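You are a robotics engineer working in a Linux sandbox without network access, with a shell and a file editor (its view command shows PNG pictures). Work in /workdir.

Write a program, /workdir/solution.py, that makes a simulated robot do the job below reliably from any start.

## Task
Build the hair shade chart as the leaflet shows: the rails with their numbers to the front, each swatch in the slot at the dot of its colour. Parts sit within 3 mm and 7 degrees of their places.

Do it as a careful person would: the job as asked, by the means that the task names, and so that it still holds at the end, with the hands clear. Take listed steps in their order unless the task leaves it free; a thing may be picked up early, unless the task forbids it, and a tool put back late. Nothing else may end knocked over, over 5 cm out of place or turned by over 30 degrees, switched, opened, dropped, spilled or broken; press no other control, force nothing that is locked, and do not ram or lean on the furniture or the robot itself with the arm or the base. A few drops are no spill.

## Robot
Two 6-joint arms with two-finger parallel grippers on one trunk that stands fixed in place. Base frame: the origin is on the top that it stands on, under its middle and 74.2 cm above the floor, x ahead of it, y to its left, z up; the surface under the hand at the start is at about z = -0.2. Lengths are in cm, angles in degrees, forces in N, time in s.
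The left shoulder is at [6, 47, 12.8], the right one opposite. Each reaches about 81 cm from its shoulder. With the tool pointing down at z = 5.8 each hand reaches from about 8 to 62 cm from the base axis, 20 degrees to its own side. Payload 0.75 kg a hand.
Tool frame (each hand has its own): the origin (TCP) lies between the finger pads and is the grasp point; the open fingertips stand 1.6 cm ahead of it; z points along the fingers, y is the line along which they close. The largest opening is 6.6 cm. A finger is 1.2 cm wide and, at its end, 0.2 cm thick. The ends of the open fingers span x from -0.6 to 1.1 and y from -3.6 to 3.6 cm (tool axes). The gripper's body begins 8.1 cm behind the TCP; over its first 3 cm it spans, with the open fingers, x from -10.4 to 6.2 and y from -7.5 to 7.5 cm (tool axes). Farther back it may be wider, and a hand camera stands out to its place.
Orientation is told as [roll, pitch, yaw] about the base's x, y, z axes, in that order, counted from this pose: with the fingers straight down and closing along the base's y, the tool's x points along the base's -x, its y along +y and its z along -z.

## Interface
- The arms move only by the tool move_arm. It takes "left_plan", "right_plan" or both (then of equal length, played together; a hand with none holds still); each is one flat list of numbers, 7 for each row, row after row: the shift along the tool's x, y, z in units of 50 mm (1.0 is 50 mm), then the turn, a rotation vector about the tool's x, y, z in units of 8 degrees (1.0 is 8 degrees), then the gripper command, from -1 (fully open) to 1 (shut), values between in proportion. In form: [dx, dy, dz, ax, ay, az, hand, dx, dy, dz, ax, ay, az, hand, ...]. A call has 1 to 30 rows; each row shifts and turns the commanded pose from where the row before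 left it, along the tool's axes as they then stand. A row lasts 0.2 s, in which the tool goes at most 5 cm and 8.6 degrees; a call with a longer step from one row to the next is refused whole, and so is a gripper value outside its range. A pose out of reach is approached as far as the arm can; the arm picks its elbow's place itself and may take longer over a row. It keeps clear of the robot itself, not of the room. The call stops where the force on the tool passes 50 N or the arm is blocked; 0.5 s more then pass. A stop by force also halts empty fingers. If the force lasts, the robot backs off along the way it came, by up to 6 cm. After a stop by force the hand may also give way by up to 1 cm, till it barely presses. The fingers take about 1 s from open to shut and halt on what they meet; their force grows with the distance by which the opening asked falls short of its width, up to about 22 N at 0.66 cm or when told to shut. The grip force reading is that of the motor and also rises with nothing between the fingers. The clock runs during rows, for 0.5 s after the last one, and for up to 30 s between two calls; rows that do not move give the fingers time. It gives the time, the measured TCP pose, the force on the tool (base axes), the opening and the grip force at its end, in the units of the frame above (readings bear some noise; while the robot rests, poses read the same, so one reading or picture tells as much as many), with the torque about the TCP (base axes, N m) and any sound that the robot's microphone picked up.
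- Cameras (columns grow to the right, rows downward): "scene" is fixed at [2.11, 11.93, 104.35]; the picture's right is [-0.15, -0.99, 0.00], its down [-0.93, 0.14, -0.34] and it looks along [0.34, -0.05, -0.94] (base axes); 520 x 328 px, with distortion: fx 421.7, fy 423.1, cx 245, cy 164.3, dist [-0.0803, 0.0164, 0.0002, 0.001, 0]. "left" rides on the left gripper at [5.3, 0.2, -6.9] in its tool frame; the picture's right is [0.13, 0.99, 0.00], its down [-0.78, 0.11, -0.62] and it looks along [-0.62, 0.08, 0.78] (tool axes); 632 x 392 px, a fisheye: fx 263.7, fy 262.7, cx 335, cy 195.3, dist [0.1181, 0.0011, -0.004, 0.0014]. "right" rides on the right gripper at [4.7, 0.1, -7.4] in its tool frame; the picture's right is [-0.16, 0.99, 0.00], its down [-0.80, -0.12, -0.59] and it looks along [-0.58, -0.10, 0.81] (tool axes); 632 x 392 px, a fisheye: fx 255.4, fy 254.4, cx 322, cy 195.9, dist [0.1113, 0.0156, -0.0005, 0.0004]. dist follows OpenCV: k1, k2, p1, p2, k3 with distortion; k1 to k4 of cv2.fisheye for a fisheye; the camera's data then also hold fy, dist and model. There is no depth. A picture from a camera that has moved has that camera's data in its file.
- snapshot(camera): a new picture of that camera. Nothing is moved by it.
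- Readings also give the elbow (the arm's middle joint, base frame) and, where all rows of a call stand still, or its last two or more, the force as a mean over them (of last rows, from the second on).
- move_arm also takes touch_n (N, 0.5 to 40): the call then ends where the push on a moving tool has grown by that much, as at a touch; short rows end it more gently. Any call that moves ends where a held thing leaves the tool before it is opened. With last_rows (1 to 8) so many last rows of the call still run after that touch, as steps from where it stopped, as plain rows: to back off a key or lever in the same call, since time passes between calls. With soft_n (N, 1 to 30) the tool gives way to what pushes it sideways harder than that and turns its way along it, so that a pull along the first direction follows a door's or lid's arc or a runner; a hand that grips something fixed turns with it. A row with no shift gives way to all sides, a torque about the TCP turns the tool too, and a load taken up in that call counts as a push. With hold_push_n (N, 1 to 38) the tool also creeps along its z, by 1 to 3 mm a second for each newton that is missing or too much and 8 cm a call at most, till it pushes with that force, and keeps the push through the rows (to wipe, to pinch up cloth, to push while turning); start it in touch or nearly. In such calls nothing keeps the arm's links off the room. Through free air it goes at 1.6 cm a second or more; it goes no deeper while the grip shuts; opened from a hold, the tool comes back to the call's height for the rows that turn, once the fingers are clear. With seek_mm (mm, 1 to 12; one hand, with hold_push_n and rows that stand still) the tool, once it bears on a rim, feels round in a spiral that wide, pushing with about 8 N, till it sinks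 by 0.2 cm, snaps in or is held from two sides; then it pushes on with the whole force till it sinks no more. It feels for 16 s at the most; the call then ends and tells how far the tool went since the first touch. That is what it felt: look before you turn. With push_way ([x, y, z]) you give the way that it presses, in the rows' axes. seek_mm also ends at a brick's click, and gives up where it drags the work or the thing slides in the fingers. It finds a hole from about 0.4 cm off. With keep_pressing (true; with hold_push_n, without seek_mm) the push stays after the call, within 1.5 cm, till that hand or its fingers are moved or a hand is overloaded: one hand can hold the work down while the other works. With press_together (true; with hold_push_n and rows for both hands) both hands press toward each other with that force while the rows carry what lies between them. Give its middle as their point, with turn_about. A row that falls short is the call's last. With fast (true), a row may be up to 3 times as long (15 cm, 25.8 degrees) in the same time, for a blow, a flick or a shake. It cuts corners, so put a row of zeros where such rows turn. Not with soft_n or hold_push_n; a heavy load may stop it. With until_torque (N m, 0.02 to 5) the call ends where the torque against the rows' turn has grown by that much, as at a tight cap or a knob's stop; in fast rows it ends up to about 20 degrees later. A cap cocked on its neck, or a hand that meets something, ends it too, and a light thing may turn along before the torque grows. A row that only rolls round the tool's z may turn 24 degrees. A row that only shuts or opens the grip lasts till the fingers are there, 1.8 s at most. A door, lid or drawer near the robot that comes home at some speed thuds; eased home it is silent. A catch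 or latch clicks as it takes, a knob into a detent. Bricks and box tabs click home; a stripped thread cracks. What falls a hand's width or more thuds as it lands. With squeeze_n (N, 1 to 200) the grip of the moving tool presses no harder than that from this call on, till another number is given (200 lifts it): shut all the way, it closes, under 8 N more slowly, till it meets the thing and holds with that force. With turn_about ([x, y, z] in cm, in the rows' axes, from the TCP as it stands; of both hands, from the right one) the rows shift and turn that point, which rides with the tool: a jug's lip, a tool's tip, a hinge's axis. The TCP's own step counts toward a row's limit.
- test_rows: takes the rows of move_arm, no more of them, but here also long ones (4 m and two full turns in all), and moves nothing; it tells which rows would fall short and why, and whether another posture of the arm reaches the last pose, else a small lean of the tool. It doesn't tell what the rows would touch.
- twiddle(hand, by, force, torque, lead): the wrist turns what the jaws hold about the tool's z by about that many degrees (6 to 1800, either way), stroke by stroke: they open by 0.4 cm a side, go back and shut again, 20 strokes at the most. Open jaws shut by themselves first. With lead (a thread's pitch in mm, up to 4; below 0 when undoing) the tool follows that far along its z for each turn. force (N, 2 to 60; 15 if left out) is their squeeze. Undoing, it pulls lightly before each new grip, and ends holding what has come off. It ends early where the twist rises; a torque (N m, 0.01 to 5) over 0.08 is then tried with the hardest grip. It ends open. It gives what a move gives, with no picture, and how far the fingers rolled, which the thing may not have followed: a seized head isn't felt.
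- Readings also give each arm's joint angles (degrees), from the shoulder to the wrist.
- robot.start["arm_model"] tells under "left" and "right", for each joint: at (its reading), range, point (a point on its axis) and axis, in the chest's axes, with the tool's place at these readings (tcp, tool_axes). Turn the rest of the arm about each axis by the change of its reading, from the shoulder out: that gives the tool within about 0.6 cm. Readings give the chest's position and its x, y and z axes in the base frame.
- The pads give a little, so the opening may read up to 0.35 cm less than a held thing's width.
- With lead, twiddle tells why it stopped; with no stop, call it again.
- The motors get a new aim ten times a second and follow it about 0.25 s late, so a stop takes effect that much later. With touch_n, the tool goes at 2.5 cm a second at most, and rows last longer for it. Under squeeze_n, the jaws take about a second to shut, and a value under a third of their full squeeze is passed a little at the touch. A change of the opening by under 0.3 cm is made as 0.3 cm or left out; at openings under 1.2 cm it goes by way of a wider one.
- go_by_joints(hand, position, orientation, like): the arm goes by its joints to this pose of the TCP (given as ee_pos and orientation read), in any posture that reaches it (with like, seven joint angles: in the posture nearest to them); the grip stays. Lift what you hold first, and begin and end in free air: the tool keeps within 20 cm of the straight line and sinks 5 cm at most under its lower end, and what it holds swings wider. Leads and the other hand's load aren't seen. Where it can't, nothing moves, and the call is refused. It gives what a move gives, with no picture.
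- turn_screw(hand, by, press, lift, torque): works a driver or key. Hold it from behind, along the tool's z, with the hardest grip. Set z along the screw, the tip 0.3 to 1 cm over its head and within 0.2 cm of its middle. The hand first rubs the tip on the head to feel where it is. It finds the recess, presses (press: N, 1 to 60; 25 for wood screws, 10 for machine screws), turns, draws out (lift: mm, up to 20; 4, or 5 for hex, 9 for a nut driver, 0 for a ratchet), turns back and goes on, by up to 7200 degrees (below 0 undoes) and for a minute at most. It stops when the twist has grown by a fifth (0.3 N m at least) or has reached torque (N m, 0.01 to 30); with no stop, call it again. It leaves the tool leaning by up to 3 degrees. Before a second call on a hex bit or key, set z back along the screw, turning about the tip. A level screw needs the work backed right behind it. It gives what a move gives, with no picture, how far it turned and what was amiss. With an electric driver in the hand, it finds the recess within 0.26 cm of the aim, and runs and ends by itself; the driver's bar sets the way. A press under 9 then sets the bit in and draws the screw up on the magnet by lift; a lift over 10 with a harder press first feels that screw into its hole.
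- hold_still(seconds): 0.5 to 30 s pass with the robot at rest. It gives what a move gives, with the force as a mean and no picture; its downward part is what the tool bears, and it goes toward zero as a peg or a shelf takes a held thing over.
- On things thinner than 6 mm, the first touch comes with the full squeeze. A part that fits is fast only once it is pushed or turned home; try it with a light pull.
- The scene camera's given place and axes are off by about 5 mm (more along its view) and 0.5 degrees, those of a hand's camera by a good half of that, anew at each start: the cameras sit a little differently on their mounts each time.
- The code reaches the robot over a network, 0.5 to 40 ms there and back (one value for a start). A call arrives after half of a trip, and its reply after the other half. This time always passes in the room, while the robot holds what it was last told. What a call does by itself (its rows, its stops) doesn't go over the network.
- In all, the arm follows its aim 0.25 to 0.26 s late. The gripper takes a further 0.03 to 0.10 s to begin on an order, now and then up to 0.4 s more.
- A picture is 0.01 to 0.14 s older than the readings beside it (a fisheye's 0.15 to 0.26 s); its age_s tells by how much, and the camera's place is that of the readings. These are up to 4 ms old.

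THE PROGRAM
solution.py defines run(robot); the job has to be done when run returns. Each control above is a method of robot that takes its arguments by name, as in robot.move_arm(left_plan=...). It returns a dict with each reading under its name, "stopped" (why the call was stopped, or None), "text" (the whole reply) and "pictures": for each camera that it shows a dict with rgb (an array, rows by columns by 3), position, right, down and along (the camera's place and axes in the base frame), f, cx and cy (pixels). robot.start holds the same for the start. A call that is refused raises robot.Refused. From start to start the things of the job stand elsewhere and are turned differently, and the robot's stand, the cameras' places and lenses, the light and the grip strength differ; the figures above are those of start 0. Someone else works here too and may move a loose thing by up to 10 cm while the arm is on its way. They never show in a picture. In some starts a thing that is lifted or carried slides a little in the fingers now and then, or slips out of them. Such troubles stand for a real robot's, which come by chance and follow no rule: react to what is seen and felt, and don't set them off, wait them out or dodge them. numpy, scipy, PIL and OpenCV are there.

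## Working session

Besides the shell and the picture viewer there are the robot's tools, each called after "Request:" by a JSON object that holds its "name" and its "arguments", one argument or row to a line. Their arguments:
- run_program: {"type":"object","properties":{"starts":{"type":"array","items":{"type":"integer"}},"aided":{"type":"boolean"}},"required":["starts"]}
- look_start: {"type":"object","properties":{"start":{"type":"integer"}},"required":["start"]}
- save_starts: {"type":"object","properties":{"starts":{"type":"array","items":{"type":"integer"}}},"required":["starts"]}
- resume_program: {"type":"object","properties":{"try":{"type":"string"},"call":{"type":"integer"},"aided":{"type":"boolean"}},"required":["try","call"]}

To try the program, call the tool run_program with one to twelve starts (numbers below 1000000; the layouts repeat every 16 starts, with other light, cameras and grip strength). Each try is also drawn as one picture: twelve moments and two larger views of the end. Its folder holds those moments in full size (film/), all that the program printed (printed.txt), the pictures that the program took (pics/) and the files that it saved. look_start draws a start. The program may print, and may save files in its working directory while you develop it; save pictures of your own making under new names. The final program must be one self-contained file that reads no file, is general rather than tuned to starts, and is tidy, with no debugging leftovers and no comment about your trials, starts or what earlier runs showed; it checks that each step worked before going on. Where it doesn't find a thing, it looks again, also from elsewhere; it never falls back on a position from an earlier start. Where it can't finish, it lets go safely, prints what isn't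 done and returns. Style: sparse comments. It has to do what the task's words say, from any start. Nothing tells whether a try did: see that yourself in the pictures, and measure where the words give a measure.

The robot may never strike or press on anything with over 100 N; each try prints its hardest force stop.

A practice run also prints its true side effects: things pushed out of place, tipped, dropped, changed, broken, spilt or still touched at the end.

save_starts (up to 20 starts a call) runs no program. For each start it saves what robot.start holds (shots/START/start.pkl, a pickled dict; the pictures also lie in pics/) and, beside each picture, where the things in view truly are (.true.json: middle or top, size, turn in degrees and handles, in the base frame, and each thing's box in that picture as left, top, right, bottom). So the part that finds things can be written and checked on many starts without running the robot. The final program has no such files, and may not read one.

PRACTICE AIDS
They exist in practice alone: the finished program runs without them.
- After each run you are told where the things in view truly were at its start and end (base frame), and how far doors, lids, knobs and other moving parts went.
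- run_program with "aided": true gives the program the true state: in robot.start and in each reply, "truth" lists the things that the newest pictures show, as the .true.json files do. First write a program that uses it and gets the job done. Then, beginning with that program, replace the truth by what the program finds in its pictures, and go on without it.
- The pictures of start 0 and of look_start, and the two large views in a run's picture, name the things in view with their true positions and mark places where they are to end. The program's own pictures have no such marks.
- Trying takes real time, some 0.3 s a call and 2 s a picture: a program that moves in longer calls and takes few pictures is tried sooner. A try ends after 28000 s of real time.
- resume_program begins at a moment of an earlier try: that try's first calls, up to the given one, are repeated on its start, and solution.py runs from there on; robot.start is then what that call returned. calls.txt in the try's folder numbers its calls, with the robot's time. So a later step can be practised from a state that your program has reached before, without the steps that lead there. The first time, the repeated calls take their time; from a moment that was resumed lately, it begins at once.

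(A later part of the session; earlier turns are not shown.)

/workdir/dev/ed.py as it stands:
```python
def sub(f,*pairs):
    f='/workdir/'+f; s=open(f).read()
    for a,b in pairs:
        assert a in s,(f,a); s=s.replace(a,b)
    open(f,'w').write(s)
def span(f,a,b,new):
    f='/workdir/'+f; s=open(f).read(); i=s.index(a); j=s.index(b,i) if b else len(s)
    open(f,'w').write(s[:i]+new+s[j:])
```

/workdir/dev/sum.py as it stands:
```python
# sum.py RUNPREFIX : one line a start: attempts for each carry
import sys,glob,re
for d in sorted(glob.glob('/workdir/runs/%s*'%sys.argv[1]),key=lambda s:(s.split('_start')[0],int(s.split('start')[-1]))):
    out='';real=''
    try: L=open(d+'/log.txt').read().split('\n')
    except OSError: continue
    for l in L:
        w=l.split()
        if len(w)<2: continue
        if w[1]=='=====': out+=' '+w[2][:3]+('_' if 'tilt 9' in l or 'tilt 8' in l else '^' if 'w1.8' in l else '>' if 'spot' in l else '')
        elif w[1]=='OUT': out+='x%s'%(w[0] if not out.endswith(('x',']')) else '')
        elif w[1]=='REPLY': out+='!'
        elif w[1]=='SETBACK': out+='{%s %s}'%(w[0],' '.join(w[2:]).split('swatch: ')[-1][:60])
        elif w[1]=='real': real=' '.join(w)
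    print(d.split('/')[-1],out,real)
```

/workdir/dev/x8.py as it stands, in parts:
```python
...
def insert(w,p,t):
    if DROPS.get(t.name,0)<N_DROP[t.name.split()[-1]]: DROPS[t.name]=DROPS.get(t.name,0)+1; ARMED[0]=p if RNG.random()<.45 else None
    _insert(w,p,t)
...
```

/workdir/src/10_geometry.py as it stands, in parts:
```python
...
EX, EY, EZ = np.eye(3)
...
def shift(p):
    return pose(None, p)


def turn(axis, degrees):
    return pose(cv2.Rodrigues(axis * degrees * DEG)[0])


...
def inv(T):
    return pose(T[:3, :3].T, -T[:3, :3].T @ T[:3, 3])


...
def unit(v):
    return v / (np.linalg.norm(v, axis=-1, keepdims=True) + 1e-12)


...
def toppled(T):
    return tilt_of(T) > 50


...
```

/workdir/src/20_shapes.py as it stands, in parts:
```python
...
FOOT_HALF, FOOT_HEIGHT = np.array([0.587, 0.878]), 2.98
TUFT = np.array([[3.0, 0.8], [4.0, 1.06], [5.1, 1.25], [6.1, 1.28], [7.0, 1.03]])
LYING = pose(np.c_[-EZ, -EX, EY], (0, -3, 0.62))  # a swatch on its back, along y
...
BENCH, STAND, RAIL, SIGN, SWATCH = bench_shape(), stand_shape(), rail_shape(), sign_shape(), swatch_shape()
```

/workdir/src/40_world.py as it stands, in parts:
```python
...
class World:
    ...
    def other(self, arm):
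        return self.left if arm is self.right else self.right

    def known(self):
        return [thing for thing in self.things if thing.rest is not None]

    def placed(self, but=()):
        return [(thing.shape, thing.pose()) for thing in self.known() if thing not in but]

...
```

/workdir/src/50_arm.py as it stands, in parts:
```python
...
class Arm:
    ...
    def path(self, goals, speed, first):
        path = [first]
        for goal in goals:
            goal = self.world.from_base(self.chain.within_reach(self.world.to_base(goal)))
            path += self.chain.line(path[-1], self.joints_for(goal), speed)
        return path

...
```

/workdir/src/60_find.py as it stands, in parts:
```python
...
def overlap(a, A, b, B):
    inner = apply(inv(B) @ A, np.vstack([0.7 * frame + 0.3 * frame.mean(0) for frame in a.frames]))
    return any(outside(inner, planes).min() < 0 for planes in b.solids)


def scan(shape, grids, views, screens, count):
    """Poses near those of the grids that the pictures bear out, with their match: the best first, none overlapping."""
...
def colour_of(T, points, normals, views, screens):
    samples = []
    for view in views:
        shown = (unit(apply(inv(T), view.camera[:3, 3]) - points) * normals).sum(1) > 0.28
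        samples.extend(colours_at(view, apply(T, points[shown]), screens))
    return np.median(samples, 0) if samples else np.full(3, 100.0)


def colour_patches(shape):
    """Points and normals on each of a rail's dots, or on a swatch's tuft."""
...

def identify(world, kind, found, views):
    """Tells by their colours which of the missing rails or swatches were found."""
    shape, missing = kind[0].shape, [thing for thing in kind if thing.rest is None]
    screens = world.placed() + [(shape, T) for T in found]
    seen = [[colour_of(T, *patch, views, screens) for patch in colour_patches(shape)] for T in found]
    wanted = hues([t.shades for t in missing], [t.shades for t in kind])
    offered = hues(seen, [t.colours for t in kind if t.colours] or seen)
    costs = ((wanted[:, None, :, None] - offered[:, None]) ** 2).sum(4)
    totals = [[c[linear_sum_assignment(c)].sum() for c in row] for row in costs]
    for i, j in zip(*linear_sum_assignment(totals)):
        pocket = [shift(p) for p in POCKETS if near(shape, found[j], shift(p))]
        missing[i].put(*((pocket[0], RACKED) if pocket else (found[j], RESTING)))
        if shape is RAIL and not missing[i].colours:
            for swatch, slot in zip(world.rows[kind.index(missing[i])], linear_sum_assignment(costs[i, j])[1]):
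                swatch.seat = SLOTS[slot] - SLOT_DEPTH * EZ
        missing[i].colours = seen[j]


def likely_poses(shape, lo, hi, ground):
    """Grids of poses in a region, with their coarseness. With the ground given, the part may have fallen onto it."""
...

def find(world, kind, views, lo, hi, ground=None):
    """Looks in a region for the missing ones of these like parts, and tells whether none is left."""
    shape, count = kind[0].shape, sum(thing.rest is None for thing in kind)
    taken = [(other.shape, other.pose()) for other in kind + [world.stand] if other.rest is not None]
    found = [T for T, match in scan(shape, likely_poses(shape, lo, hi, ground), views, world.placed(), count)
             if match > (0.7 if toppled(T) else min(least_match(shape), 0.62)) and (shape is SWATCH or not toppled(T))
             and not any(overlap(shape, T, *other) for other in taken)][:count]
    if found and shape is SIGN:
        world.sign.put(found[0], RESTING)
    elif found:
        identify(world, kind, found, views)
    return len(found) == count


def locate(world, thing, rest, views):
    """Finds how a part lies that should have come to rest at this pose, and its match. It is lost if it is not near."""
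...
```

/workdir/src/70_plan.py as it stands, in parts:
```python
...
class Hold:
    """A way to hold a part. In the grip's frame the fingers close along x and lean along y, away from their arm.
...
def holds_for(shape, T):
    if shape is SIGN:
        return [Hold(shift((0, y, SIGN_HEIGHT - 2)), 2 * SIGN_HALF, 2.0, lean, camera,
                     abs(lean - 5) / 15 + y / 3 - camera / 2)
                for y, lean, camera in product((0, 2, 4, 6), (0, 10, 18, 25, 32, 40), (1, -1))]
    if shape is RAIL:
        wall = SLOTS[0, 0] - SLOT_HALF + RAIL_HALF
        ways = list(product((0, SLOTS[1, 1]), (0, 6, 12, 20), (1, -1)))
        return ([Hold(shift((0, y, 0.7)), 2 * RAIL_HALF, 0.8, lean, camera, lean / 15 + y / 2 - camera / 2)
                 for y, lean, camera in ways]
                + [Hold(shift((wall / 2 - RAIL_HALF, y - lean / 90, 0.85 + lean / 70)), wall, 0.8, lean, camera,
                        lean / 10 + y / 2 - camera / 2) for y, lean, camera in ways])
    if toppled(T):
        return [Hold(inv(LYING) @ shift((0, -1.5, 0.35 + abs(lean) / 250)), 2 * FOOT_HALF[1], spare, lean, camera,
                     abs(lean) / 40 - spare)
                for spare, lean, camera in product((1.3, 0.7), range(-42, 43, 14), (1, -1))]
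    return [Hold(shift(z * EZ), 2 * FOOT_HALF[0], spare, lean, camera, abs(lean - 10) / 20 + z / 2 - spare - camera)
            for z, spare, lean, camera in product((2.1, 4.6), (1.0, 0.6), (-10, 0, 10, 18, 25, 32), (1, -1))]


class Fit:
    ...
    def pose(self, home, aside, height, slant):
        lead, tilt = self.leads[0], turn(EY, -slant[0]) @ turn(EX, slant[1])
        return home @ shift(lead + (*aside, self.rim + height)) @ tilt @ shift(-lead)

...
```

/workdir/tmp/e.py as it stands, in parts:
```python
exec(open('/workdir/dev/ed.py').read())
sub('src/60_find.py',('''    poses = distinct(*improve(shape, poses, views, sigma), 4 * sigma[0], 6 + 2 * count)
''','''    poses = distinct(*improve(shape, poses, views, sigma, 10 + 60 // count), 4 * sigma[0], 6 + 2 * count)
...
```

```bash
cd /workdir && cat dev/debug.py dev/x4.py && python3 dev/sum.py 028
```

```text
# ---- development only
import pickle, traceback, os
np.set_printoptions(precision=2,suppress=True,linewidth=200,floatmode='fixed',sign=' ')
TAPE=[]; TAPEF=[]; LOOKS={}; LOGF=[None]; NLOOK=[0]; OUT=['.']; CLOCK=[0,0]
def log(*a):
    if LOGF[0] is None: LOGF[0]=open(OUT[0]+'/log.txt','w')
    print('[%d]'%CLOCK[1],*[('%.2f'%v if isinstance(v,(float,np.floating)) else v) for v in a],file=LOGF[0],flush=True)
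class Rec:
    def __init__(s,r): s.r=r; s.start=r.start; s.Refused=r.Refused; TAPEF.append(open('tape.pkl','wb')); s.keep(('start',{},s.pack(r.start)))
    def keep(s,x): pickle.dump(x,TAPEF[-1]); TAPEF[-1].flush(); TAPE[:]=TAPE[-5:]+[x]
    def pack(s,r):
        d=dict(r); d['pictures']={k:{**v,'rgb':cv2.imencode('.png',v['rgb'])[1]} for k,v in (r.get('pictures') or {}).items()}; return d
    def __getattr__(s,n):
        def f(**k):
            CLOCK[1]+=1
            r=getattr(s.r,n)(**k); s.keep((n,k,s.pack(r))); CLOCK[0]=r.get('time_s',CLOCK[0])
            extra=[l for l in r['text'].split('\n') if not l.startswith(('time_s','left_','right_','chest','left joints allow','right joints allow'))]
            if n!='snapshot' and (r['stopped'] or extra): log('REPLY',n,r['stopped'],' | '.join(extra)[:400])
            return r
        return f
def draw(view, edges, sc=1.5, text=''):
    im=cv2.resize(np.clip(view.rgb,0,255).astype(np.uint8)[::-1,::-1,::-1],None,fx=sc,fy=sc,interpolation=cv2.INTER_CUBIC)
    for e in edges:
        ok=getattr(e,'ok',np.ones(len(e.uv)))
        for u,n,o in zip((view.size-1-e.uv+.5)*sc-.5,e.normal,ok):
            t=n[::-1]*[1,-1]*1.5
            cv2.line(im,tuple(np.rint((u-t)*16).astype(int)),tuple(np.rint((u+t)*16).astype(int)),(0,255,0) if o>.3 else (0,0,255),1,cv2.LINE_AA,4)
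    cv2.putText(im,text,(5,20),0,.6,(0,255,255),2)
    return im
_look=World.look
def _dlook(s,arm,*d):
    t=time.process_time(); v=_look(s,arm,*d); n=CLOCK[1]
    cv2.imwrite(OUT[0]+'/v%04d.jpg'%n,draw(v,v.edges.values(),1.5,'%d %s'%(n,arm.name)),[1,88])
    log('look',arm.name,'stand %.2f'%s.stand.match,*['%s %.2f/%d'%(t.name.split()[0],t.match,t.seen) for t in s.known() if t is not s.stand and (t.holder or (t.seen>12 and t.match<.5))])
    LOOKS[n]=dict(arm=arm.name,camera=v.camera,scale=s.scale(),hands={a.name:(a.hand(),a.gap,a.mount) for a in s.arms},things={t.name:(t.pose(),t.holder and t.holder.name,t.match,t.seen) for t in s.known()})
    return v
World.look=_dlook
def wrap(main):
    def run(robot):
        t=time.time()
        try: main(Rec(robot))
        except Exception: log(traceback.format_exc()); print(traceback.format_exc()[-600:])
        finally: pickle.dump(LOOKS,open('looks.pkl','wb')); pickle.dump(GO,open('go.pkl','wb')); log('real %.0f cpu %.0f mb %d'%(time.time()-t,time.process_time(),__import__('resource').getrusage(0).ru_maxrss/1024))
    return run
def save(w,name):
    pickle.dump(dict(x=w.state.x,P=w.state.P,origin=w.origin,things=[(t.rest,t.seat,t.mounted,t.holder and t.holder.name) for t in w.things],colours=[t.colours for t in w.things],
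        arms=[{k:getattr(a,k) for k in ('q','aim','grip','joints','zero','mount','gap')}|{'ch':a.chain.__dict__} for a in w.arms]),open(name,'wb'))
def load(w,name):
    d=pickle.load(open(name,'rb')); w.state.x,w.state.P,w.origin=d['x'],d['P'],d['origin']
    for t,(t.rest,t.seat,t.mounted,h) in zip(w.things,d['things']): t.holder=h and getattr(w,h)
    for t,c in zip(w.things,d.get('colours',[])): t.colours=c
    for a,v in zip(w.arms,d['arms']): a.chain.__dict__.update(v.pop('ch')); a.__dict__.update(v)
    return w
def pstr(p):
    if p.hold is None: return 'none'
    h=p.hold
    return '%s c%.1f %s w%.1f sp%.1f lean %d cam %d roll %d %s'%(p.arm.name,p.cost,h.grip[:3,3].round(1).tolist(),h.width,h.gap-h.width,h.lean,h.camera,p.roll,'' if p.spot is None else 'spot %s tilt %d'%(p.spot[:3,3],tilt_of(p.spot)))
def tw(T): return to_twist(T)/[1,1,1,DEG,DEG,DEG]
def rel(arm, hold, T): return tw(inv(arm.hand() @ inv(hold.hand(arm, np.eye(4))) @ hold.grip) @ T @ hold.grip)
def around(name,before=None,after=None,owner=None):
    f=getattr(owner,name) if owner else globals()[name]
    def g(*a,**k):
        if before: before(*a,**k)
        r=f(*a,**k)
        if after: after(r,*a,**k)
        return r
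    if owner: setattr(owner,name,g)
    else: globals()[name]=g
GO=[]
def _ago(r,a,*goals,speed=2.5,free=True):
    GO[-1].update(want=a.joints_for(goals[-1]),got=a.joints,speed=speed,free=free)
    t=[t for t in a.world.things if t.holder is a]
    tq=None if free else [x for x in TAPE[-5:] if x[0]=='move_arm'][-1][2][a.name+'_ft_torque']
    m=t and fit_of(t[0].shape,a).miss(t[0])
    if t and abs(m).max()<4: log('  air ' if free else '  push',*m,a.force.tolist(),*([] if free else [tq]))
    elif speed<1: log('  go',(a.tips()-goals[-1]@shift(TIP*a.world.scale()))[:3,3],a.force.tolist())
around('go',lambda a,*g,**k:GO.append(dict(call=CLOCK[1],arm=a.name,start=a.joints,n=len(g))),_ago,Arm)
around('watch',None,lambda r,w,t,h,*a:log('watch',t.holder.gap*w.scale(),t.match,rel(t.holder,h,t.pose())))
around('engage',None,lambda r,*a:log('IN' if r else 'OUT'))
around('carry',lambda w,p,t:(save(w,'w%d.pkl'%CLOCK[1]),log('=====',t.name,pstr(p))))
FITS=[]
around('fit',None,lambda r,*a:FITS.append(r))
def _aloc(r,w,t,rest,v):
    r=FITS
    alt=max([x for x in r if not near(t.shape,x[0],rest)],key=lambda x:x[1],default=(rest,0))
    log('placed' if len(v)==2 else 'final',t.name.split()[0],'LOST' if t.rest is None else 'HOME' if t.mounted else 'AWAY','%.2f'%r[0][1],tw(inv(rest)@(r[0][0] if t.rest is None else t.pose())),'alt %.2f'%alt[1],tw(inv(rest)@alt[0])[:3],'st',tw(w.stand.pose())[[0,1,5]])
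around('locate',lambda *a:FITS.clear(),_aloc)
around('search',lambda w,t:(save(w,'w%d.pkl'%CLOCK[1]),log('SEARCH',t.name,t.last)),lambda r,w,t:log('FOUND',t.rest is not None and tw(t.pose())))
around('inspect',lambda w:(save(w,'w%d.pkl'%CLOCK[1]),log('INSPECT')))
_print=print
def print(*a,**k):
    if not k and len(a)==1 and LOGF[0] not in (None,__import__('sys').stdout) and not hasattr(LOGF[0],'getvalue'): log('SETBACK' if ':' in a[0] else 'SAID',a[0])
    _print(*a,**k)
def yaw_of(T): return np.arctan2(-T[0, 1], T[1, 1]) / DEG
main=run
run=wrap(main)
028_start156  hea nat warx[106]xxxx{[145] warm rail: it does not go in} war coo pur blu{[238] injected} blu_ blu^!! blu tea gre gre red ora yel pin!{[457] injected} pin_{[474] the hand is blocked} pin_{[479] the hand is blocked} pin_{[484] the hand is blocked} pin_{[491] the hand is blocked} cre bla bro{[544] injected} bro_{[559] the brown swatch is not where it was} bro_{[606] the pink swatch is not where it was} bro_{[675] the brown swatch is not where it was} bro_{[693] the hand is blocked} bro_{[698] the brown swatch is not where it was} bro_!{[715] stopped in row 5 (left hand): the force on the tool changed } bro_{[720] the hand is blocked} bro_{[725] the hand is blocked} gol{[740] injected} gol_ gol^!! gol 
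028_start157  hea nat war coo pur> pur{[163] injected} pur_{[213] the purple swatch is not where it was} pur_{[228] the purple swatch is not where it was} pur_{[245] the purple swatch is not where it was} pur_{[260] the purple swatch is not where it was} pur_{[277] the purple swatch is not where it was} pur_{[293] the purple swatch is not where it was} pur^{[309] the purple swatch is not where it was} blu{[335] injected} blu_ blu^ blu tea gre{[446] injected} gre_ gre^ gre gre{[530] injected} red ora{[586] injected} ora_ ora^ ora yelx[680] pin cre bla bro{[768] injected} bro^!{[785] stopped in row 12 (right hand): the force on the tool change} bro_{[790] the hand is blocked} bro_!{[795] stopped in row 6 (right hand): the force on the tool changed} bro_{[800] the hand is blocked} gol_ gol^ gol{[851] injected} 
028_start158  hea nat!{[76] natural rail: stopped in row 5 (left hand): the held thing l} nat war coo blu> blu{[186] injected} blu^ blu pur> pur tea gre{[317] injected} gre^ gre gre{[385] injected} gre red{[427] injected} red_{[446] the hand is blocked} red_{[453] the hand is blocked} red_{[460] the hand is blocked} red_{[467] the hand is blocked} ora yel{[499] injected} yel_ yel^ yel pin{[587] injected} pin_ pin^{[624] the pink swatch is not where it was} pin_{[646] the fingers missed it} pin_ pin^ pin cre_{[723] the cream swatch is not where it was} cre_{[743] the fingers missed it} cre_{[813] the cream swatch is not where it was} cre_{[828] the cream swatch is not where it was}! bla 
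028_start159  heax[54] nat war coo pur{[177] injected} pur_{[193] the green swatch is not where it was} pur_ pur^ pur blu tea gre_{[369] the fingers missed it} gre{[417] the black swatch is not where it was} gre red{[451] the cream swatch is not where it was} red{[466] the cream swatch is not where it was} red{[490] injected} red ora yel pin cre{[592] injected} cre_ cre^ cre bla_ bla^ bla bro gol{[758] injected} gol_ gol^ gol 
```

```bash
cd /workdir && grep -n "REPLY" runs/028_start156/log.txt | cut -c1-330; cat dev/lg.sh; grep -n "=====" runs/028_start156/log.txt | sed -n 5,9p
```

```text
260:[284] REPLY move_arm None right hand out of reach, approached as far as the arm can: row 6 (row 6: joint 5 at its end (1 is at the shoulder); short by 1.2 cm and 1.0 degrees)
261:[285] REPLY move_arm None right hand out of reach, approached as far as the arm can: row 2 (row 2: joint 5 at its end (1 is at the shoulder); short by 0.2 cm and 8.0 degrees)
436:[455] REPLY move_arm None heard: thud
619:[713] REPLY move_arm stopped in row 5 (left hand): the force on the tool changed by as much as was asked; the commanded pose now lies on the row's line, as far along as the tool got stopped in row 5 (left hand): the force on the tool changed by as much as was asked; the commanded pose now lies on the row's line, as far along
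675:[779] REPLY move_arm None right hand out of reach, approached as far as the arm can: row 6 (row 6: joint 5 at its end (1 is at the shoulder); short by 2.4 cm and 1.0 degrees)
676:[780] REPLY move_arm None right hand out of reach, approached as far as the arm can: row 2 (row 2: joint 5 at its end (1 is at the shoulder); short by 0.3 cm and 8.0 degrees)
#!/bin/bash
# lg.sh RUN lo hi
grep -v ' look ' /workdir/runs/$1/log.txt | awk -v lo=$2 -v hi=$3 '{n=substr($1,2)+0; if(n>=lo && n<=hi) print}' | cut -c1-${4:-110}
166:[178] ===== cool rail left c1.4 [-1.1, -0.1, 0.9] w1.7 sp0.8 lean 6 cam 1 roll 6 
193:[203] ===== purple swatch right c2.5 [0.0, 0.0, 4.6] w1.2 sp1.0 lean 18 cam 1 roll 9 
215:[226] ===== blue swatch right c1.3 [0.0, 0.0, 2.1] w1.2 sp0.6 lean 10 cam 1 roll 9 
234:[249] ===== blue swatch left c7.5 [0.3, 0.0, 1.5] w1.8 sp0.7 lean 0 cam 1 roll 0 spot [-11.50  -5.00   0.62] tilt 90
251:[270] ===== blue swatch right c-0.0 [0.1, 0.0, 1.5] w1.8 sp1.3 lean -42 cam -1 roll 0 spot [-11.50  -2.00   0.00] tilt 0
```

```bash
cd /workdir && cat tmp/a157.txt tmp/a158.txt tmp/a159.txt | cut -c1-125
```

```text
028_start157 163 purple swatch [ 5.64  8.21] [[ 48  17  71]]
   0.61 [ 11.70  19.52   0.50] tilt  81 foot [ 100  100  100] tuft [ 46  53  59] bench
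   0.54 [ 5.87  4.93  6.98] tilt  78 foot [ 114  141  164] tuft [ 141  171  195] 
   0.50 [ 0.85  9.54  5.05] tilt  84 foot [ 222  198  211] tuft [ 188  164  177] 
   not found
028_start157 213 purple swatch [ 11.75  40.02] [[ 49  56  62]]
   0.85 [ 11.86  32.10   0.13] tilt  94 foot [ 100  100  100] tuft [ 63  72  77] bench
   0.77 [11.83 28.89 -0.03] tilt  88 foot [ 100  100  100] tuft [ 72  80  87] bench
   0.24 [ 11.43  39.17   1.51] tilt   0 foot [ 39  45  50] tuft [ 69  77  85] bench
   -> left c17.3 [0.2, 0.0, 1.5] w1.8 sp1.3 lean 14 cam 1 roll 0 spot [-9.38 -4.12  0.62] tilt 90
028_start157 228 purple swatch [ 11.69  26.64] [[ 69  77  84]]
   0.83 [ 11.86  38.59   0.17] tilt  95 foot [ 100  100  100] tuft [ 67  75  82] bench
   0.81 [ 11.81  23.59   0.40] tilt  94 foot [ 100  100  100] tuft [ 65  73  79] bench
   0.28 [ 11.39  27.85   1.53] tilt   0 foot [ 35  40  44] tuft [ 61  68  75] bench
   -> left c19.7 [0.2, 0.0, 1.5] w1.8 sp1.3 lean 28 cam -1 roll 0 spot [-9.38 -4.12  0.62] tilt 90
028_start157 245 purple swatch [ 11.80  26.22] [[ 65  75  80]]
   0.84 [ 11.86  28.86   0.17] tilt  93 foot [ 100  100  100] tuft [ 65  73  79] bench
   0.39 [ 11.35  38.89   1.47] tilt   1 foot [ 37  43  48] tuft [ 73  82  90] bench
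   0.00 [ 23.76  11.31   1.48] tilt   0 foot [ 100  100  100] tuft [ 100  100  100] 
   -> left c19.4 [0.3, 0.0, 1.5] w1.8 sp1.3 lean 0 cam 1 roll 0 spot [-8.50 -2.00  0.62] tilt 90
028_start157 260 purple swatch [ 11.81  28.04] [[ 60  69  75]]
   0.83 [ 11.80  38.59   0.30] tilt  93 foot [ 100  100  100] tuft [ 67  75  82] bench
   0.82 [ 11.85  28.80   0.18] tilt  91 foot [ 100  100  100] tuft [ 59  67  73] bench
   0.37 [ 11.38  19.14   1.45] tilt   0 foot [ 32  38  43] tuft [  93  104  112] bench
   -> left c27.7 [0.3, 0.0, 1.5] w1.8 sp1.3 lean 0 cam 1 roll 0 spot [-8.50 -2.00  0.62] tilt 90
028_start157 277 purple swatch [ 11.79  17.95] [[ 67  76  81]]
   0.84 [ 11.76  19.43   0.65] tilt  89 foot [ 100  100  100] tuft [ 59  66  73] bench
   0.74 [ 11.75  30.96   0.33] tilt  95 foot [ 100  100  100] tuft [ 70  79  85] bench
   0.00 [ 23.94  11.35   1.43] tilt   0 foot [ 100  100  100] tuft [ 100  100  100] 
   -> none
028_start157 293 purple swatch [ 11.79  18.45] [[ 71  79  86]]
   0.78 [ 11.84  25.04   0.31] tilt  93 foot [ 100  100  100] tuft [ 61  69  76] bench
   0.69 [ 11.61  32.31   0.68] tilt 105 foot [ 38  44  50] tuft [ 78  87  94] bench
   0.00 [ 22.61   6.05   1.51] tilt   0 foot [ 100  100  100] tuft [ 100  100  100] 
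   -> left c20.5 [0.3, 0.0, 1.5] w1.8 sp1.3 lean 0 cam -1 roll 0 spot [-8.50 -2.00  0.62] tilt 90
028_start157 309 purple swatch [ 11.79  18.02] [[ 66  75  81]]
   0.81 [ 11.77  19.49   0.52] tilt  94 foot [ 100  100  100] tuft [ 62  70  76] bench
   0.00 [ 22.65   5.96   1.45] tilt   0 foot [ 100  100  100] tuft [ 100  100  100] 
   0.00 [ 23.81  11.18   1.49] tilt   0 foot [ 100  100  100] tuft [ 100  100  100] 
   -> left c35.6 [0.2, 0.0, 1.5] w1.8 sp1.3 lean 14 cam -1 roll 0 spot [-9.38 -4.12  0.62] tilt 90
028_start157 335 blue swatch [ 2.93  0.14] [[ 18  32  96]]
   0.83 [-0.95  2.78  6.55] tilt 128 foot [ 195  183  187] tuft [ 30  41  99] 
   0.19 [  7.75  14.33   1.50] tilt   0 foot [ 100  100  100] tuft [ 54  27  72] 
   -> left c-1.3 [0.3, 0.0, 1.5] w1.8 sp1.3 lean 0 cam 1 roll 0 spot [-8.50 -2.00  0.62] tilt 90
028_start157 446 green swatch [  2.35 -19.58] [[ 29  83  24]]
gone ['gold swatch']
   0.88 [  7.21 -19.71   1.59] tilt  90 foot [ 208  195  199] tuft [ 138  102   62] 
   0.83 [  4.73 -22.73   1.00] tilt  77 foot [ 196  184  187] tuft [  59  109   52] 
   0.58 [ -0.98 -11.06   5.28] tilt 107 foot [ 234  191  198] tuft [ 39  28  29] 
   -> right c20.6 [0.3, 0.0, 1.5] w1.8 sp0.7 lean 0 cam 1 roll 0 spot [-9.38 -4.12  0.62] tilt 90
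028_start157 530 grey swatch [ 5.37 -9.20] [[ 86  83  88]]
   0.64 [  2.56 -17.74   1.12] tilt  87 foot [ 182  170  174] tuft [ 115  110  116] 
   0.60 [  8.69 -18.34   0.63] tilt  93 foot [ 52  50  55] tuft [ 61  59  64] bench
   0.58 [  1.05 -11.11   4.28] tilt  85 foot [ 100  100  100] tuft [ 225  173  180] 
   not found
028_start157 586 orange swatch [ 0.70  4.48] [[ 119   43   16]]
   0.81 [-7.61  0.73  3.30] tilt 124 foot [ 205  222  228] tuft [ 154   81   54] 
   0.66 [  6.03  11.23   6.41] tilt  88 foot [ 100  100  100] tuft [  95  110  131] 
   0.54 [-4.13 11.17  2.87] tilt  90 foot [ 223  219  192] tuft [ 200  193  165] 
   -> right c0.3 [0.2, 0.0, 1.5] w1.8 sp1.3 lean -28 cam -1 roll 0 spot [-9.38 -4.12  0.62] tilt 90
028_start157 768 brown swatch [ -2.53 -13.79] [[ 51  31  22]]
   0.75 [ -4.24 -14.08   0.66] tilt  97 foot [ 172  160  163] tuft [ 82  55  46] 
   0.55 [  9.23 -22.92   0.49] tilt  83 foot [ 54  52  57] tuft [ 58  56  61] bench
   0.51 [ -0.03 -18.49   0.82] tilt  86 foot [ 58  57  62] tuft [ 59  57  63] bench
   -> right c52.9 [0.1, 0.0, 1.5] w1.8 sp0.7 lean -42 cam -1 roll 0 spot [-11.50  -2.00   0.00] tilt 0
028_start157 851 gold swatch [-4.39  0.41] [[ 138  102   62]]
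Traceback (most recent call last):
  File "/workdir/dev/t27.py", line 23, in <module>
    try: search(w,t); _print('   ->',pstr(plan_step(w,t)))
         ~~~~~~^^^^^
  File "/workdir/dev/debug.py", line 65, in g
    r=f(*a,**k)
  File "/workdir/src/75_look.py", line 82, in search
    views = tour(world, arm, stops)
  File "/workdir/dev/debug.py", line 65, in g
    r=f(*a,**k)
  File "/workdir/src/75_look.py", line 24, in tour
    views.append(world.look(arm, (world.stand, SHOVED, world.stand.pose())))
                 ~~~~~~~~~~^^^^^^^^^^^^^^^^^^^^^^^^^^^^^^^^^^^^^^^^^^^^^^^^
  File "/workdir/dev/debug.py", line 33, in _dlook
    t=time.process_time(); v=_look(s,arm,*d); n=CLOCK[1]
                             ~~~~~^^^^^^^^^^
  File "/workdir/src/40_world.py", line 159, in look
    view = arm.snapshot()
  File "/workdir/src/50_arm.py", line 112, in snapshot
    view = View(self.robot.snapshot(camera=self.name)['pictures'][self.name])
                ~~~~~~~~~~~~~~~~~~~^^^^^^^^^^^^^^^^^^
  File "<string>", line 20, in f
IndexError: list index out of range
028_start158 186 blue swatch [-2.77  1.13] [[  15   36  105]]
   0.78 [-10.67   0.34   0.68] tilt  94 foot [ 214  224  223] tuft [  36   68  148] 
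   -> right c-0.2 [0.1, 0.0, 1.5] w1.8 sp1.3 lean -42 cam -1 roll 0 spot [-11.50  -2.00   0.00] tilt 0
028_start158 317 green swatch [ -2.39 -13.24] [[ 25  87  18]]
   0.79 [ -4.68 -14.83   0.71] tilt  75 foot [ 189  199  196] tuft [  50  128   41] 
   0.77 [  5.94 -11.19   6.50] tilt  88 foot [ 100  100  100] tuft [ 127  157  172] 
   -> right c1.6 [0.1, 0.0, 1.5] w1.8 sp0.7 lean -42 cam 1 roll 0 spot [-11.50  -2.00   0.00] tilt 0
028_start158 385 grey swatch [  8.24 -21.68] [[ 79  86  90]]
   0.84 [  8.88 -23.85   1.50] tilt   0 foot [  97  100  100] tuft [ 86  93  97] bench
   0.49 [ 16.46 -20.12   0.52] tilt  91 foot [ 125  121   94] tuft [ 130  127  102] bench
   0.41 [  8.01 -31.17   3.15] tilt  92 foot [ 54  58  61] tuft [ 51  55  58] 
   -> right c2.0 [0.0, 0.0, 4.6] w1.2 sp1.0 lean 10 cam 1 roll 7 
028_start158 427 red swatch [  0.33 -16.40] [[ 98  10  20]]
gone ['cream swatch']
   0.85 [ -2.58 -20.80   0.71] tilt  94 foot [ 205  215  213] tuft [ 129   41   52] 
   0.80 [  9.27 -18.40   0.48] tilt 101 foot [ 46  47  50] tuft [ 111  119  122] bench
   0.56 [  0.98 -17.68   1.52] tilt   0 foot [ 44  45  49] tuft [ 174  164  122] bench
   -> right c29.0 [0.2, 0.0, 1.5] w1.8 sp1.3 lean 28 cam 1 roll 0 spot [-11.50  -5.00   0.62] tilt 90
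028_start158 499 yellow swatch [ -0.54 -13.32] [[ 145  118   12]]
   0.50 [  8.47 -26.34   1.41] tilt  90 foot [ 48  50  53] tuft [ 48  50  53] bench
   not found
028_start158 587 pink swatch [ -2.55 -17.18] [[ 151   70  110]]
   0.75 [ -7.41 -15.52   0.76] tilt  99 foot [ 218  228  226] tuft [ 178   92  136] 
   0.53 [  0.48 -18.68   1.58] tilt  89 foot [ 207  217  216] tuft [ 55  60  63] 
   0.53 [-13.66 -32.34   1.50] tilt   0 foot [ 100  100  100] tuft [ 170  182  182] 
   -> right c18.9 [0.2, 0.0, 1.5] w1.8 sp0.7 lean 28 cam 1 roll 0 spot [-11.50  -5.00   0.62] tilt 90
028_start158 624 pink swatch [-11.58  -5.03] [[ 177   93  135]]
   0.76 [-9.87  2.04  0.29] tilt  88 foot [ 223  233  231] tuft [ 205  116  162] 
   0.62 [  2.91 -10.94   6.39] tilt  86 foot [ 100  100  100] tuft [  95  108  123] 
   0.53 [-3.06 -2.61  4.89] tilt  83 foot [ 25  23  24] tuft [ 146  116  118] 
   -> left c-0.7 [0.3, 0.0, 1.5] w1.8 sp0.7 lean 0 cam 1 roll 0 spot [-11.50  -5.00   0.62] tilt 90
028_start158 646 pink swatch [-10.01   0.35] [[ 190  116  150]]
   0.78 [-9.92  1.99  0.37] tilt  80 foot [ 218  228  226] tuft [ 197  116  155] 
   0.55 [-4.30 -9.45  3.19] tilt  92 foot [ 194  179  148] tuft [ 189  176  145] 
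   0.55 [-1.03  1.85  5.59] tilt  90 foot [ 179  153  162] tuft [ 196  168  176] 
   -> left c-0.1 [0.2, 0.0, 1.5] w1.8 sp0.7 lean 14 cam 1 roll 0 spot [-11.50  -5.00   0.62] tilt 90
028_start158 723 cream swatch [  9.21 -16.83] [[ 110  120  122]]
gone ['gold swatch']
   0.63 [  8.63 -18.45   0.76] tilt 107 foot [ 48  53  56] tuft [ 60  68  69] bench
   0.43 [  4.11 -11.21   7.49] tilt  66 foot [ 146  176  191] tuft [ 106  132  146] 
   0.00 [ 22.48 -13.18   1.48] tilt   0 foot [ 100  100  100] tuft [ 100  100  100] 
   not found
028_start158 743 gold swatch [  7.95 -18.59] [[ 106   71   22]]
   0.56 [ -0.08 -18.47   0.74] tilt  74 foot [ 194  202  200] tuft [ 126  120   89] bench
   0.50 [ 16.71 -15.65   0.19] tilt  93 foot [ 139  133  103] tuft [ 137  132  102] bench
   0.50 [  8.47 -18.49   1.17] tilt 102 foot [ 51  56  58] tuft [ 61  65  69] bench
   not found
028_start158 813 cream swatch [ 11.79  28.99] [[ 38  39  39]]
   0.85 [ 11.80  26.54   0.38] tilt  97 foot [ 100  100  100] tuft [ 54  57  56] bench
   0.83 [ 11.75  19.47   0.53] tilt  92 foot [ 100  100  100] tuft [ 55  58  57] bench
   0.76 [ 11.75  38.57   0.51] tilt  92 foot [ 100  100  100] tuft [ 55  56  55] bench
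   -> left c33.4 [0.2, 0.0, 1.5] w1.8 sp1.3 lean 28 cam 1 roll 0 spot [-11.50  -5.00   0.62] tilt 90
028_start158 828 cream swatch [ 11.80  28.98] [[ 56  58  57]]
   0.73 [11.74 23.61 -0.03] tilt  91 foot [ 100  100  100] tuft [ 96  99  97] bench
   0.72 [ 11.76  27.39   1.73] tilt  94 foot [ 75  78  78] tuft [ 51  54  53] bench
   0.48 [ 19.26  15.38   1.45] tilt   0 foot [ 100  100  100] tuft [ 177  165  139] bench
   -> left c64.2 [0.2, 0.0, 1.5] w1.8 sp1.3 lean -14 cam -1 roll 0 spot [-11.50  -5.00   0.62] tilt 90
028_start159 177 purple swatch [ -0.66 -17.06] [[ 48  20  81]]
gone ['green swatch']
   0.72 [  3.75 -19.70   1.27] tilt  70 foot [ 143  138  144] tuft [  81   46  114] 
   0.50 [ -4.10 -11.91   4.62] tilt 101 foot [ 215  186  162] tuft [ 209  178  154] 
   0.47 [  8.38 -31.09   1.59] tilt  88 foot [ 50  50  57] tuft [ 54  54  61] 
   -> right c-0.6 [0.2, 0.0, 1.5] w1.8 sp1.3 lean -28 cam -1 roll 0 spot [-11.50  -5.00   0.62] tilt 90
028_start159 193 green swatch [  6.00 -19.72] [[ 27  78  20]]
   0.47 [ 16.56 -23.04   0.48] tilt  92 foot [ 133  115   99] tuft [ 129  113   99] bench
   0.47 [ 16.65 -13.31   0.27] tilt  90 foot [ 129  113   97] tuft [ 112   99   87] bench
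   0.40 [  1.66 -19.54   1.49] tilt   0 foot [ 100  100  100] tuft [ 53  54  59] bench
   not found
028_start159 369 green swatch [ 11.54  18.07] [[ 43  46  58]]
   0.35 [ 19.53   6.95   1.52] tilt   0 foot [ 100  100  100] tuft [ 169  169  178] bench
   0.00 [ 20.52   8.36   1.54] tilt   0 foot [ 100  100  100] tuft [ 100  100  100] bench
   0.00 [ 21.87  17.30   1.51] tilt   0 foot [ 100  100  100] tuft [ 100  100  100] 
   not found
028_start159 417 black swatch [  8.88 -23.86] [[ 13  13  15]]
   0.79 [  7.83 -19.41   1.62] tilt  94 foot [ 200  191  199] tuft [  70  117   62] 
   0.68 [  8.73 -23.75   1.49] tilt   0 foot [ 112  108  114] tuft [ 19  19  22] bench
   0.26 [ 18.97 -25.20   1.46] tilt   0 foot [ 100  100  100] tuft [ 186  175  172] bench
   -> right c2.9 [0.2, 0.0, 1.5] w1.8 sp1.3 lean 14 cam -1 roll 0 spot [-11.50  -5.00   0.62] tilt 90
028_start159 451 cream swatch [  8.84 -38.29] [[ 132  115   92]]
   0.82 [  8.88 -38.18   1.51] tilt   0 foot [ 112  108  116] tuft [ 155  135  108] bench
   0.66 [  0.92 -38.91   0.92] tilt  80 foot [ 46  45  52] tuft [ 49  49  55] bench
   0.54 [ -0.18 -35.76   0.15] tilt  79 foot [ 100  100  100] tuft [ 59  57  64] bench
   -> right c-0.3 [0.0, 0.0, 2.1] w1.2 sp1.0 lean 10 cam 1 roll 3 
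028_start159 466 cream swatch [  8.84 -38.31] [[ 156  136  109]]
   0.83 [  8.87 -38.20   1.52] tilt   0 foot [ 112  110  114] tuft [ 146  128  104] bench
   0.63 [  0.87 -38.76   0.66] tilt  96 foot [ 43  42  49] tuft [ 48  48  54] bench
   0.34 [  7.95 -26.43   1.49] tilt   0 foot [ 46  46  51] tuft [ 59  58  64] bench
   -> right c-0.3 [0.0, 0.0, 2.1] w1.2 sp1.0 lean 10 cam 1 roll 3 
028_start159 490 red swatch [ -3.18 -13.94] [[ 101   17   31]]
   0.80 [ -2.99 -14.15   1.48] tilt   0 foot [ 103  101  103] tuft [ 96  18  30] 
   0.65 [  8.77 -23.79   1.52] tilt   0 foot [ 104  102  108] tuft [ 12  11  14] bench
   0.58 [ -0.14 -18.40   0.74] tilt  96 foot [ 57  56  63] tuft [ 62  61  69] bench
   -> right c0.1 [0.0, 0.0, 2.1] w1.2 sp1.0 lean 10 cam 1 roll 5 
028_start159 592 cream swatch [ 0.80 -8.37] [[ 146  128  104]]
   0.74 [ -5.21 -11.82   3.85] tilt  94 foot [ 208  201  208] tuft [ 190  169  143] 
   0.53 [ -3.18 -11.44   3.74] tilt  91 foot [ 117  100   92] tuft [ 106   89   74] 
   0.52 [  7.57 -21.84   2.94] tilt  88 foot [ 46  48  54] tuft [ 50  50  56] 
   -> right c-0.2 [0.3, 0.0, 1.5] w1.8 sp1.3 lean 0 cam 1 roll 0 spot [-11.50  -5.00   0.62] tilt 90
028_start159 758 gold swatch [ -2.75 -14.20] [[ 92  59  28]]
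   0.79 [ -5.03 -16.25   0.67] tilt  92 foot [ 197  188  196] tuft [ 128   91   55] 
   0.76 [  9.03 -18.32   0.75] tilt  94 foot [ 54  55  61] tuft [ 51  50  56] bench
   0.62 [  9.30 -26.20   0.40] tilt  82 foot [ 52  51  58] tuft [ 55  54  61] bench
   -> right c-0.1 [0.3, 0.0, 1.5] w1.8 sp0.7 lean 0 cam -1 roll 0 spot [-8.50 -2.00  0.62] tilt 90
```

```bash
cd /workdir && cat dev/ed.py && cp -r src old/src_028 && python3 - <<'E'
import sys; sys.path.insert(0,'dev')
from ed import *
sub('src/60_find.py',
('''def identify(world, kind, found, views):''','''def resembles(swatch, T, views, screens):
    """Whether the pictures show at this pose the swatch's tuft, give or take the sheen, and its foot if it lies."""
    change = colour_of(T, *colour_patches(SWATCH)[0], views, screens) - (swatch.colours or swatch.shades)[0]
    foot = np.array(list(product((-FOOT_HALF[0], FOOT_HALF[0]), (-0.6, 0, 0.6), (0.4, 1, 1.4))))
    return (np.ptp(change) < 32 and -25 < change.mean() < 62
            and (not toppled(T) or colour_of(T, foot, unit(foot * EX), views, screens).mean() > 130))


def identify(world, kind, found, views):'''),
('''        missing[i].colours = seen[j]
''','''        missing[i].colours = missing[i].colours or seen[j]
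'''))
span('src/60_find.py','def find(world, kind','    if found and shape is SIGN','''def find(world, kind, views, lo, hi, ground=None):
    """Looks in a region for the missing ones of these like parts, and tells whether none is left."""
    def credible(T, match):
        rivals = [other for other in world.known() if toppled(T) or other in kind + [world.stand]]
        if any(overlap(shape, T, other.shape, other.pose()) for other in rivals):
            return False
        if shape is not SWATCH:
            return match > 0.62 and not toppled(T)
        return (match > (0.56 if toppled(T) else 0.48)
                and (not ground or any(resembles(swatch, T, views, screens) for swatch in missing)))

    shape, missing, screens = kind[0].shape, [thing for thing in kind if thing.rest is None], world.placed()
    found = [T for T, match in scan(shape, likely_poses(shape, lo, hi, ground), views, screens, len(missing))
             if credible(T, match)][:len(missing)]
''')
sub('src/60_find.py',('return len(found) == count','return len(found) == len(missing)'))
span('src/70_plan.py','    if toppled(T):\n        return [Hold(inv','    return [Hold(shift(z * EZ)','''    if toppled(T):
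        return [Hold(inv(LYING) @ shift((0, y, 0.35 + abs(lean) / 250 + abs(roll) / 90)) @ turn(EY, roll), 2 * half,
                     spare, lean, camera, abs(lean) / 40 + abs(roll) / 10 + max(y, 0) - spare)
                for (y, half), spare, roll, lean, camera in product(
                    ((-1.5, FOOT_HALF[1]), (2.5, TUFT[2, 1])), (1.3, 0.7), (0, 20, -20), range(-42, 43, 14), (1, -1))]
''')
E
sed -n '/^def find(world/,/^def locate/p' src/60_find.py; sed -n '/if toppled(T):/,/^class Fit/p' src/70_plan.py
```

```text
def sub(f,*pairs):
    f='/workdir/'+f; s=open(f).read()
    for a,b in pairs:
        assert a in s,(f,a); s=s.replace(a,b)
    open(f,'w').write(s)
def span(f,a,b,new):
    f='/workdir/'+f; s=open(f).read(); i=s.index(a); j=s.index(b,i) if b else len(s)
    open(f,'w').write(s[:i]+new+s[j:])
def find(world, kind, views, lo, hi, ground=None):
    """Looks in a region for the missing ones of these like parts, and tells whether none is left."""
    def credible(T, match):
        rivals = [other for other in world.known() if toppled(T) or other in kind + [world.stand]]
        if any(overlap(shape, T, other.shape, other.pose()) for other in rivals):
            return False
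        if shape is not SWATCH:
            return match > 0.62 and not toppled(T)
        return (match > (0.56 if toppled(T) else 0.48)
                and (not ground or any(resembles(swatch, T, views, screens) for swatch in missing)))

    shape, missing, screens = kind[0].shape, [thing for thing in kind if thing.rest is None], world.placed()
    found = [T for T, match in scan(shape, likely_poses(shape, lo, hi, ground), views, screens, len(missing))
             if credible(T, match)][:len(missing)]
    if found and shape is SIGN:
        world.sign.put(found[0], RESTING)
    elif found:
        identify(world, kind, found, views)
    return len(found) == len(missing)


def locate(world, thing, rest, views):
    if toppled(T):
        return [Hold(inv(LYING) @ shift((0, y, 0.35 + abs(lean) / 250 + abs(roll) / 90)) @ turn(EY, roll), 2 * half,
                     spare, lean, camera, abs(lean) / 40 + abs(roll) / 10 + max(y, 0) - spare)
                for (y, half), spare, roll, lean, camera in product(
                    ((-1.5, FOOT_HALF[1]), (2.5, TUFT[2, 1])), (1.3, 0.7), (0, 20, -20), range(-42, 43, 14), (1, -1))]
    return [Hold(shift(z * EZ), 2 * FOOT_HALF[0], spare, lean, camera, abs(lean - 10) / 20 + z / 2 - spare - camera)
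            for z, spare, lean, camera in product((2.1, 4.6), (1.0, 0.6), (-10, 0, 10, 18, 25, 32), (1, -1))]


class Fit:
```

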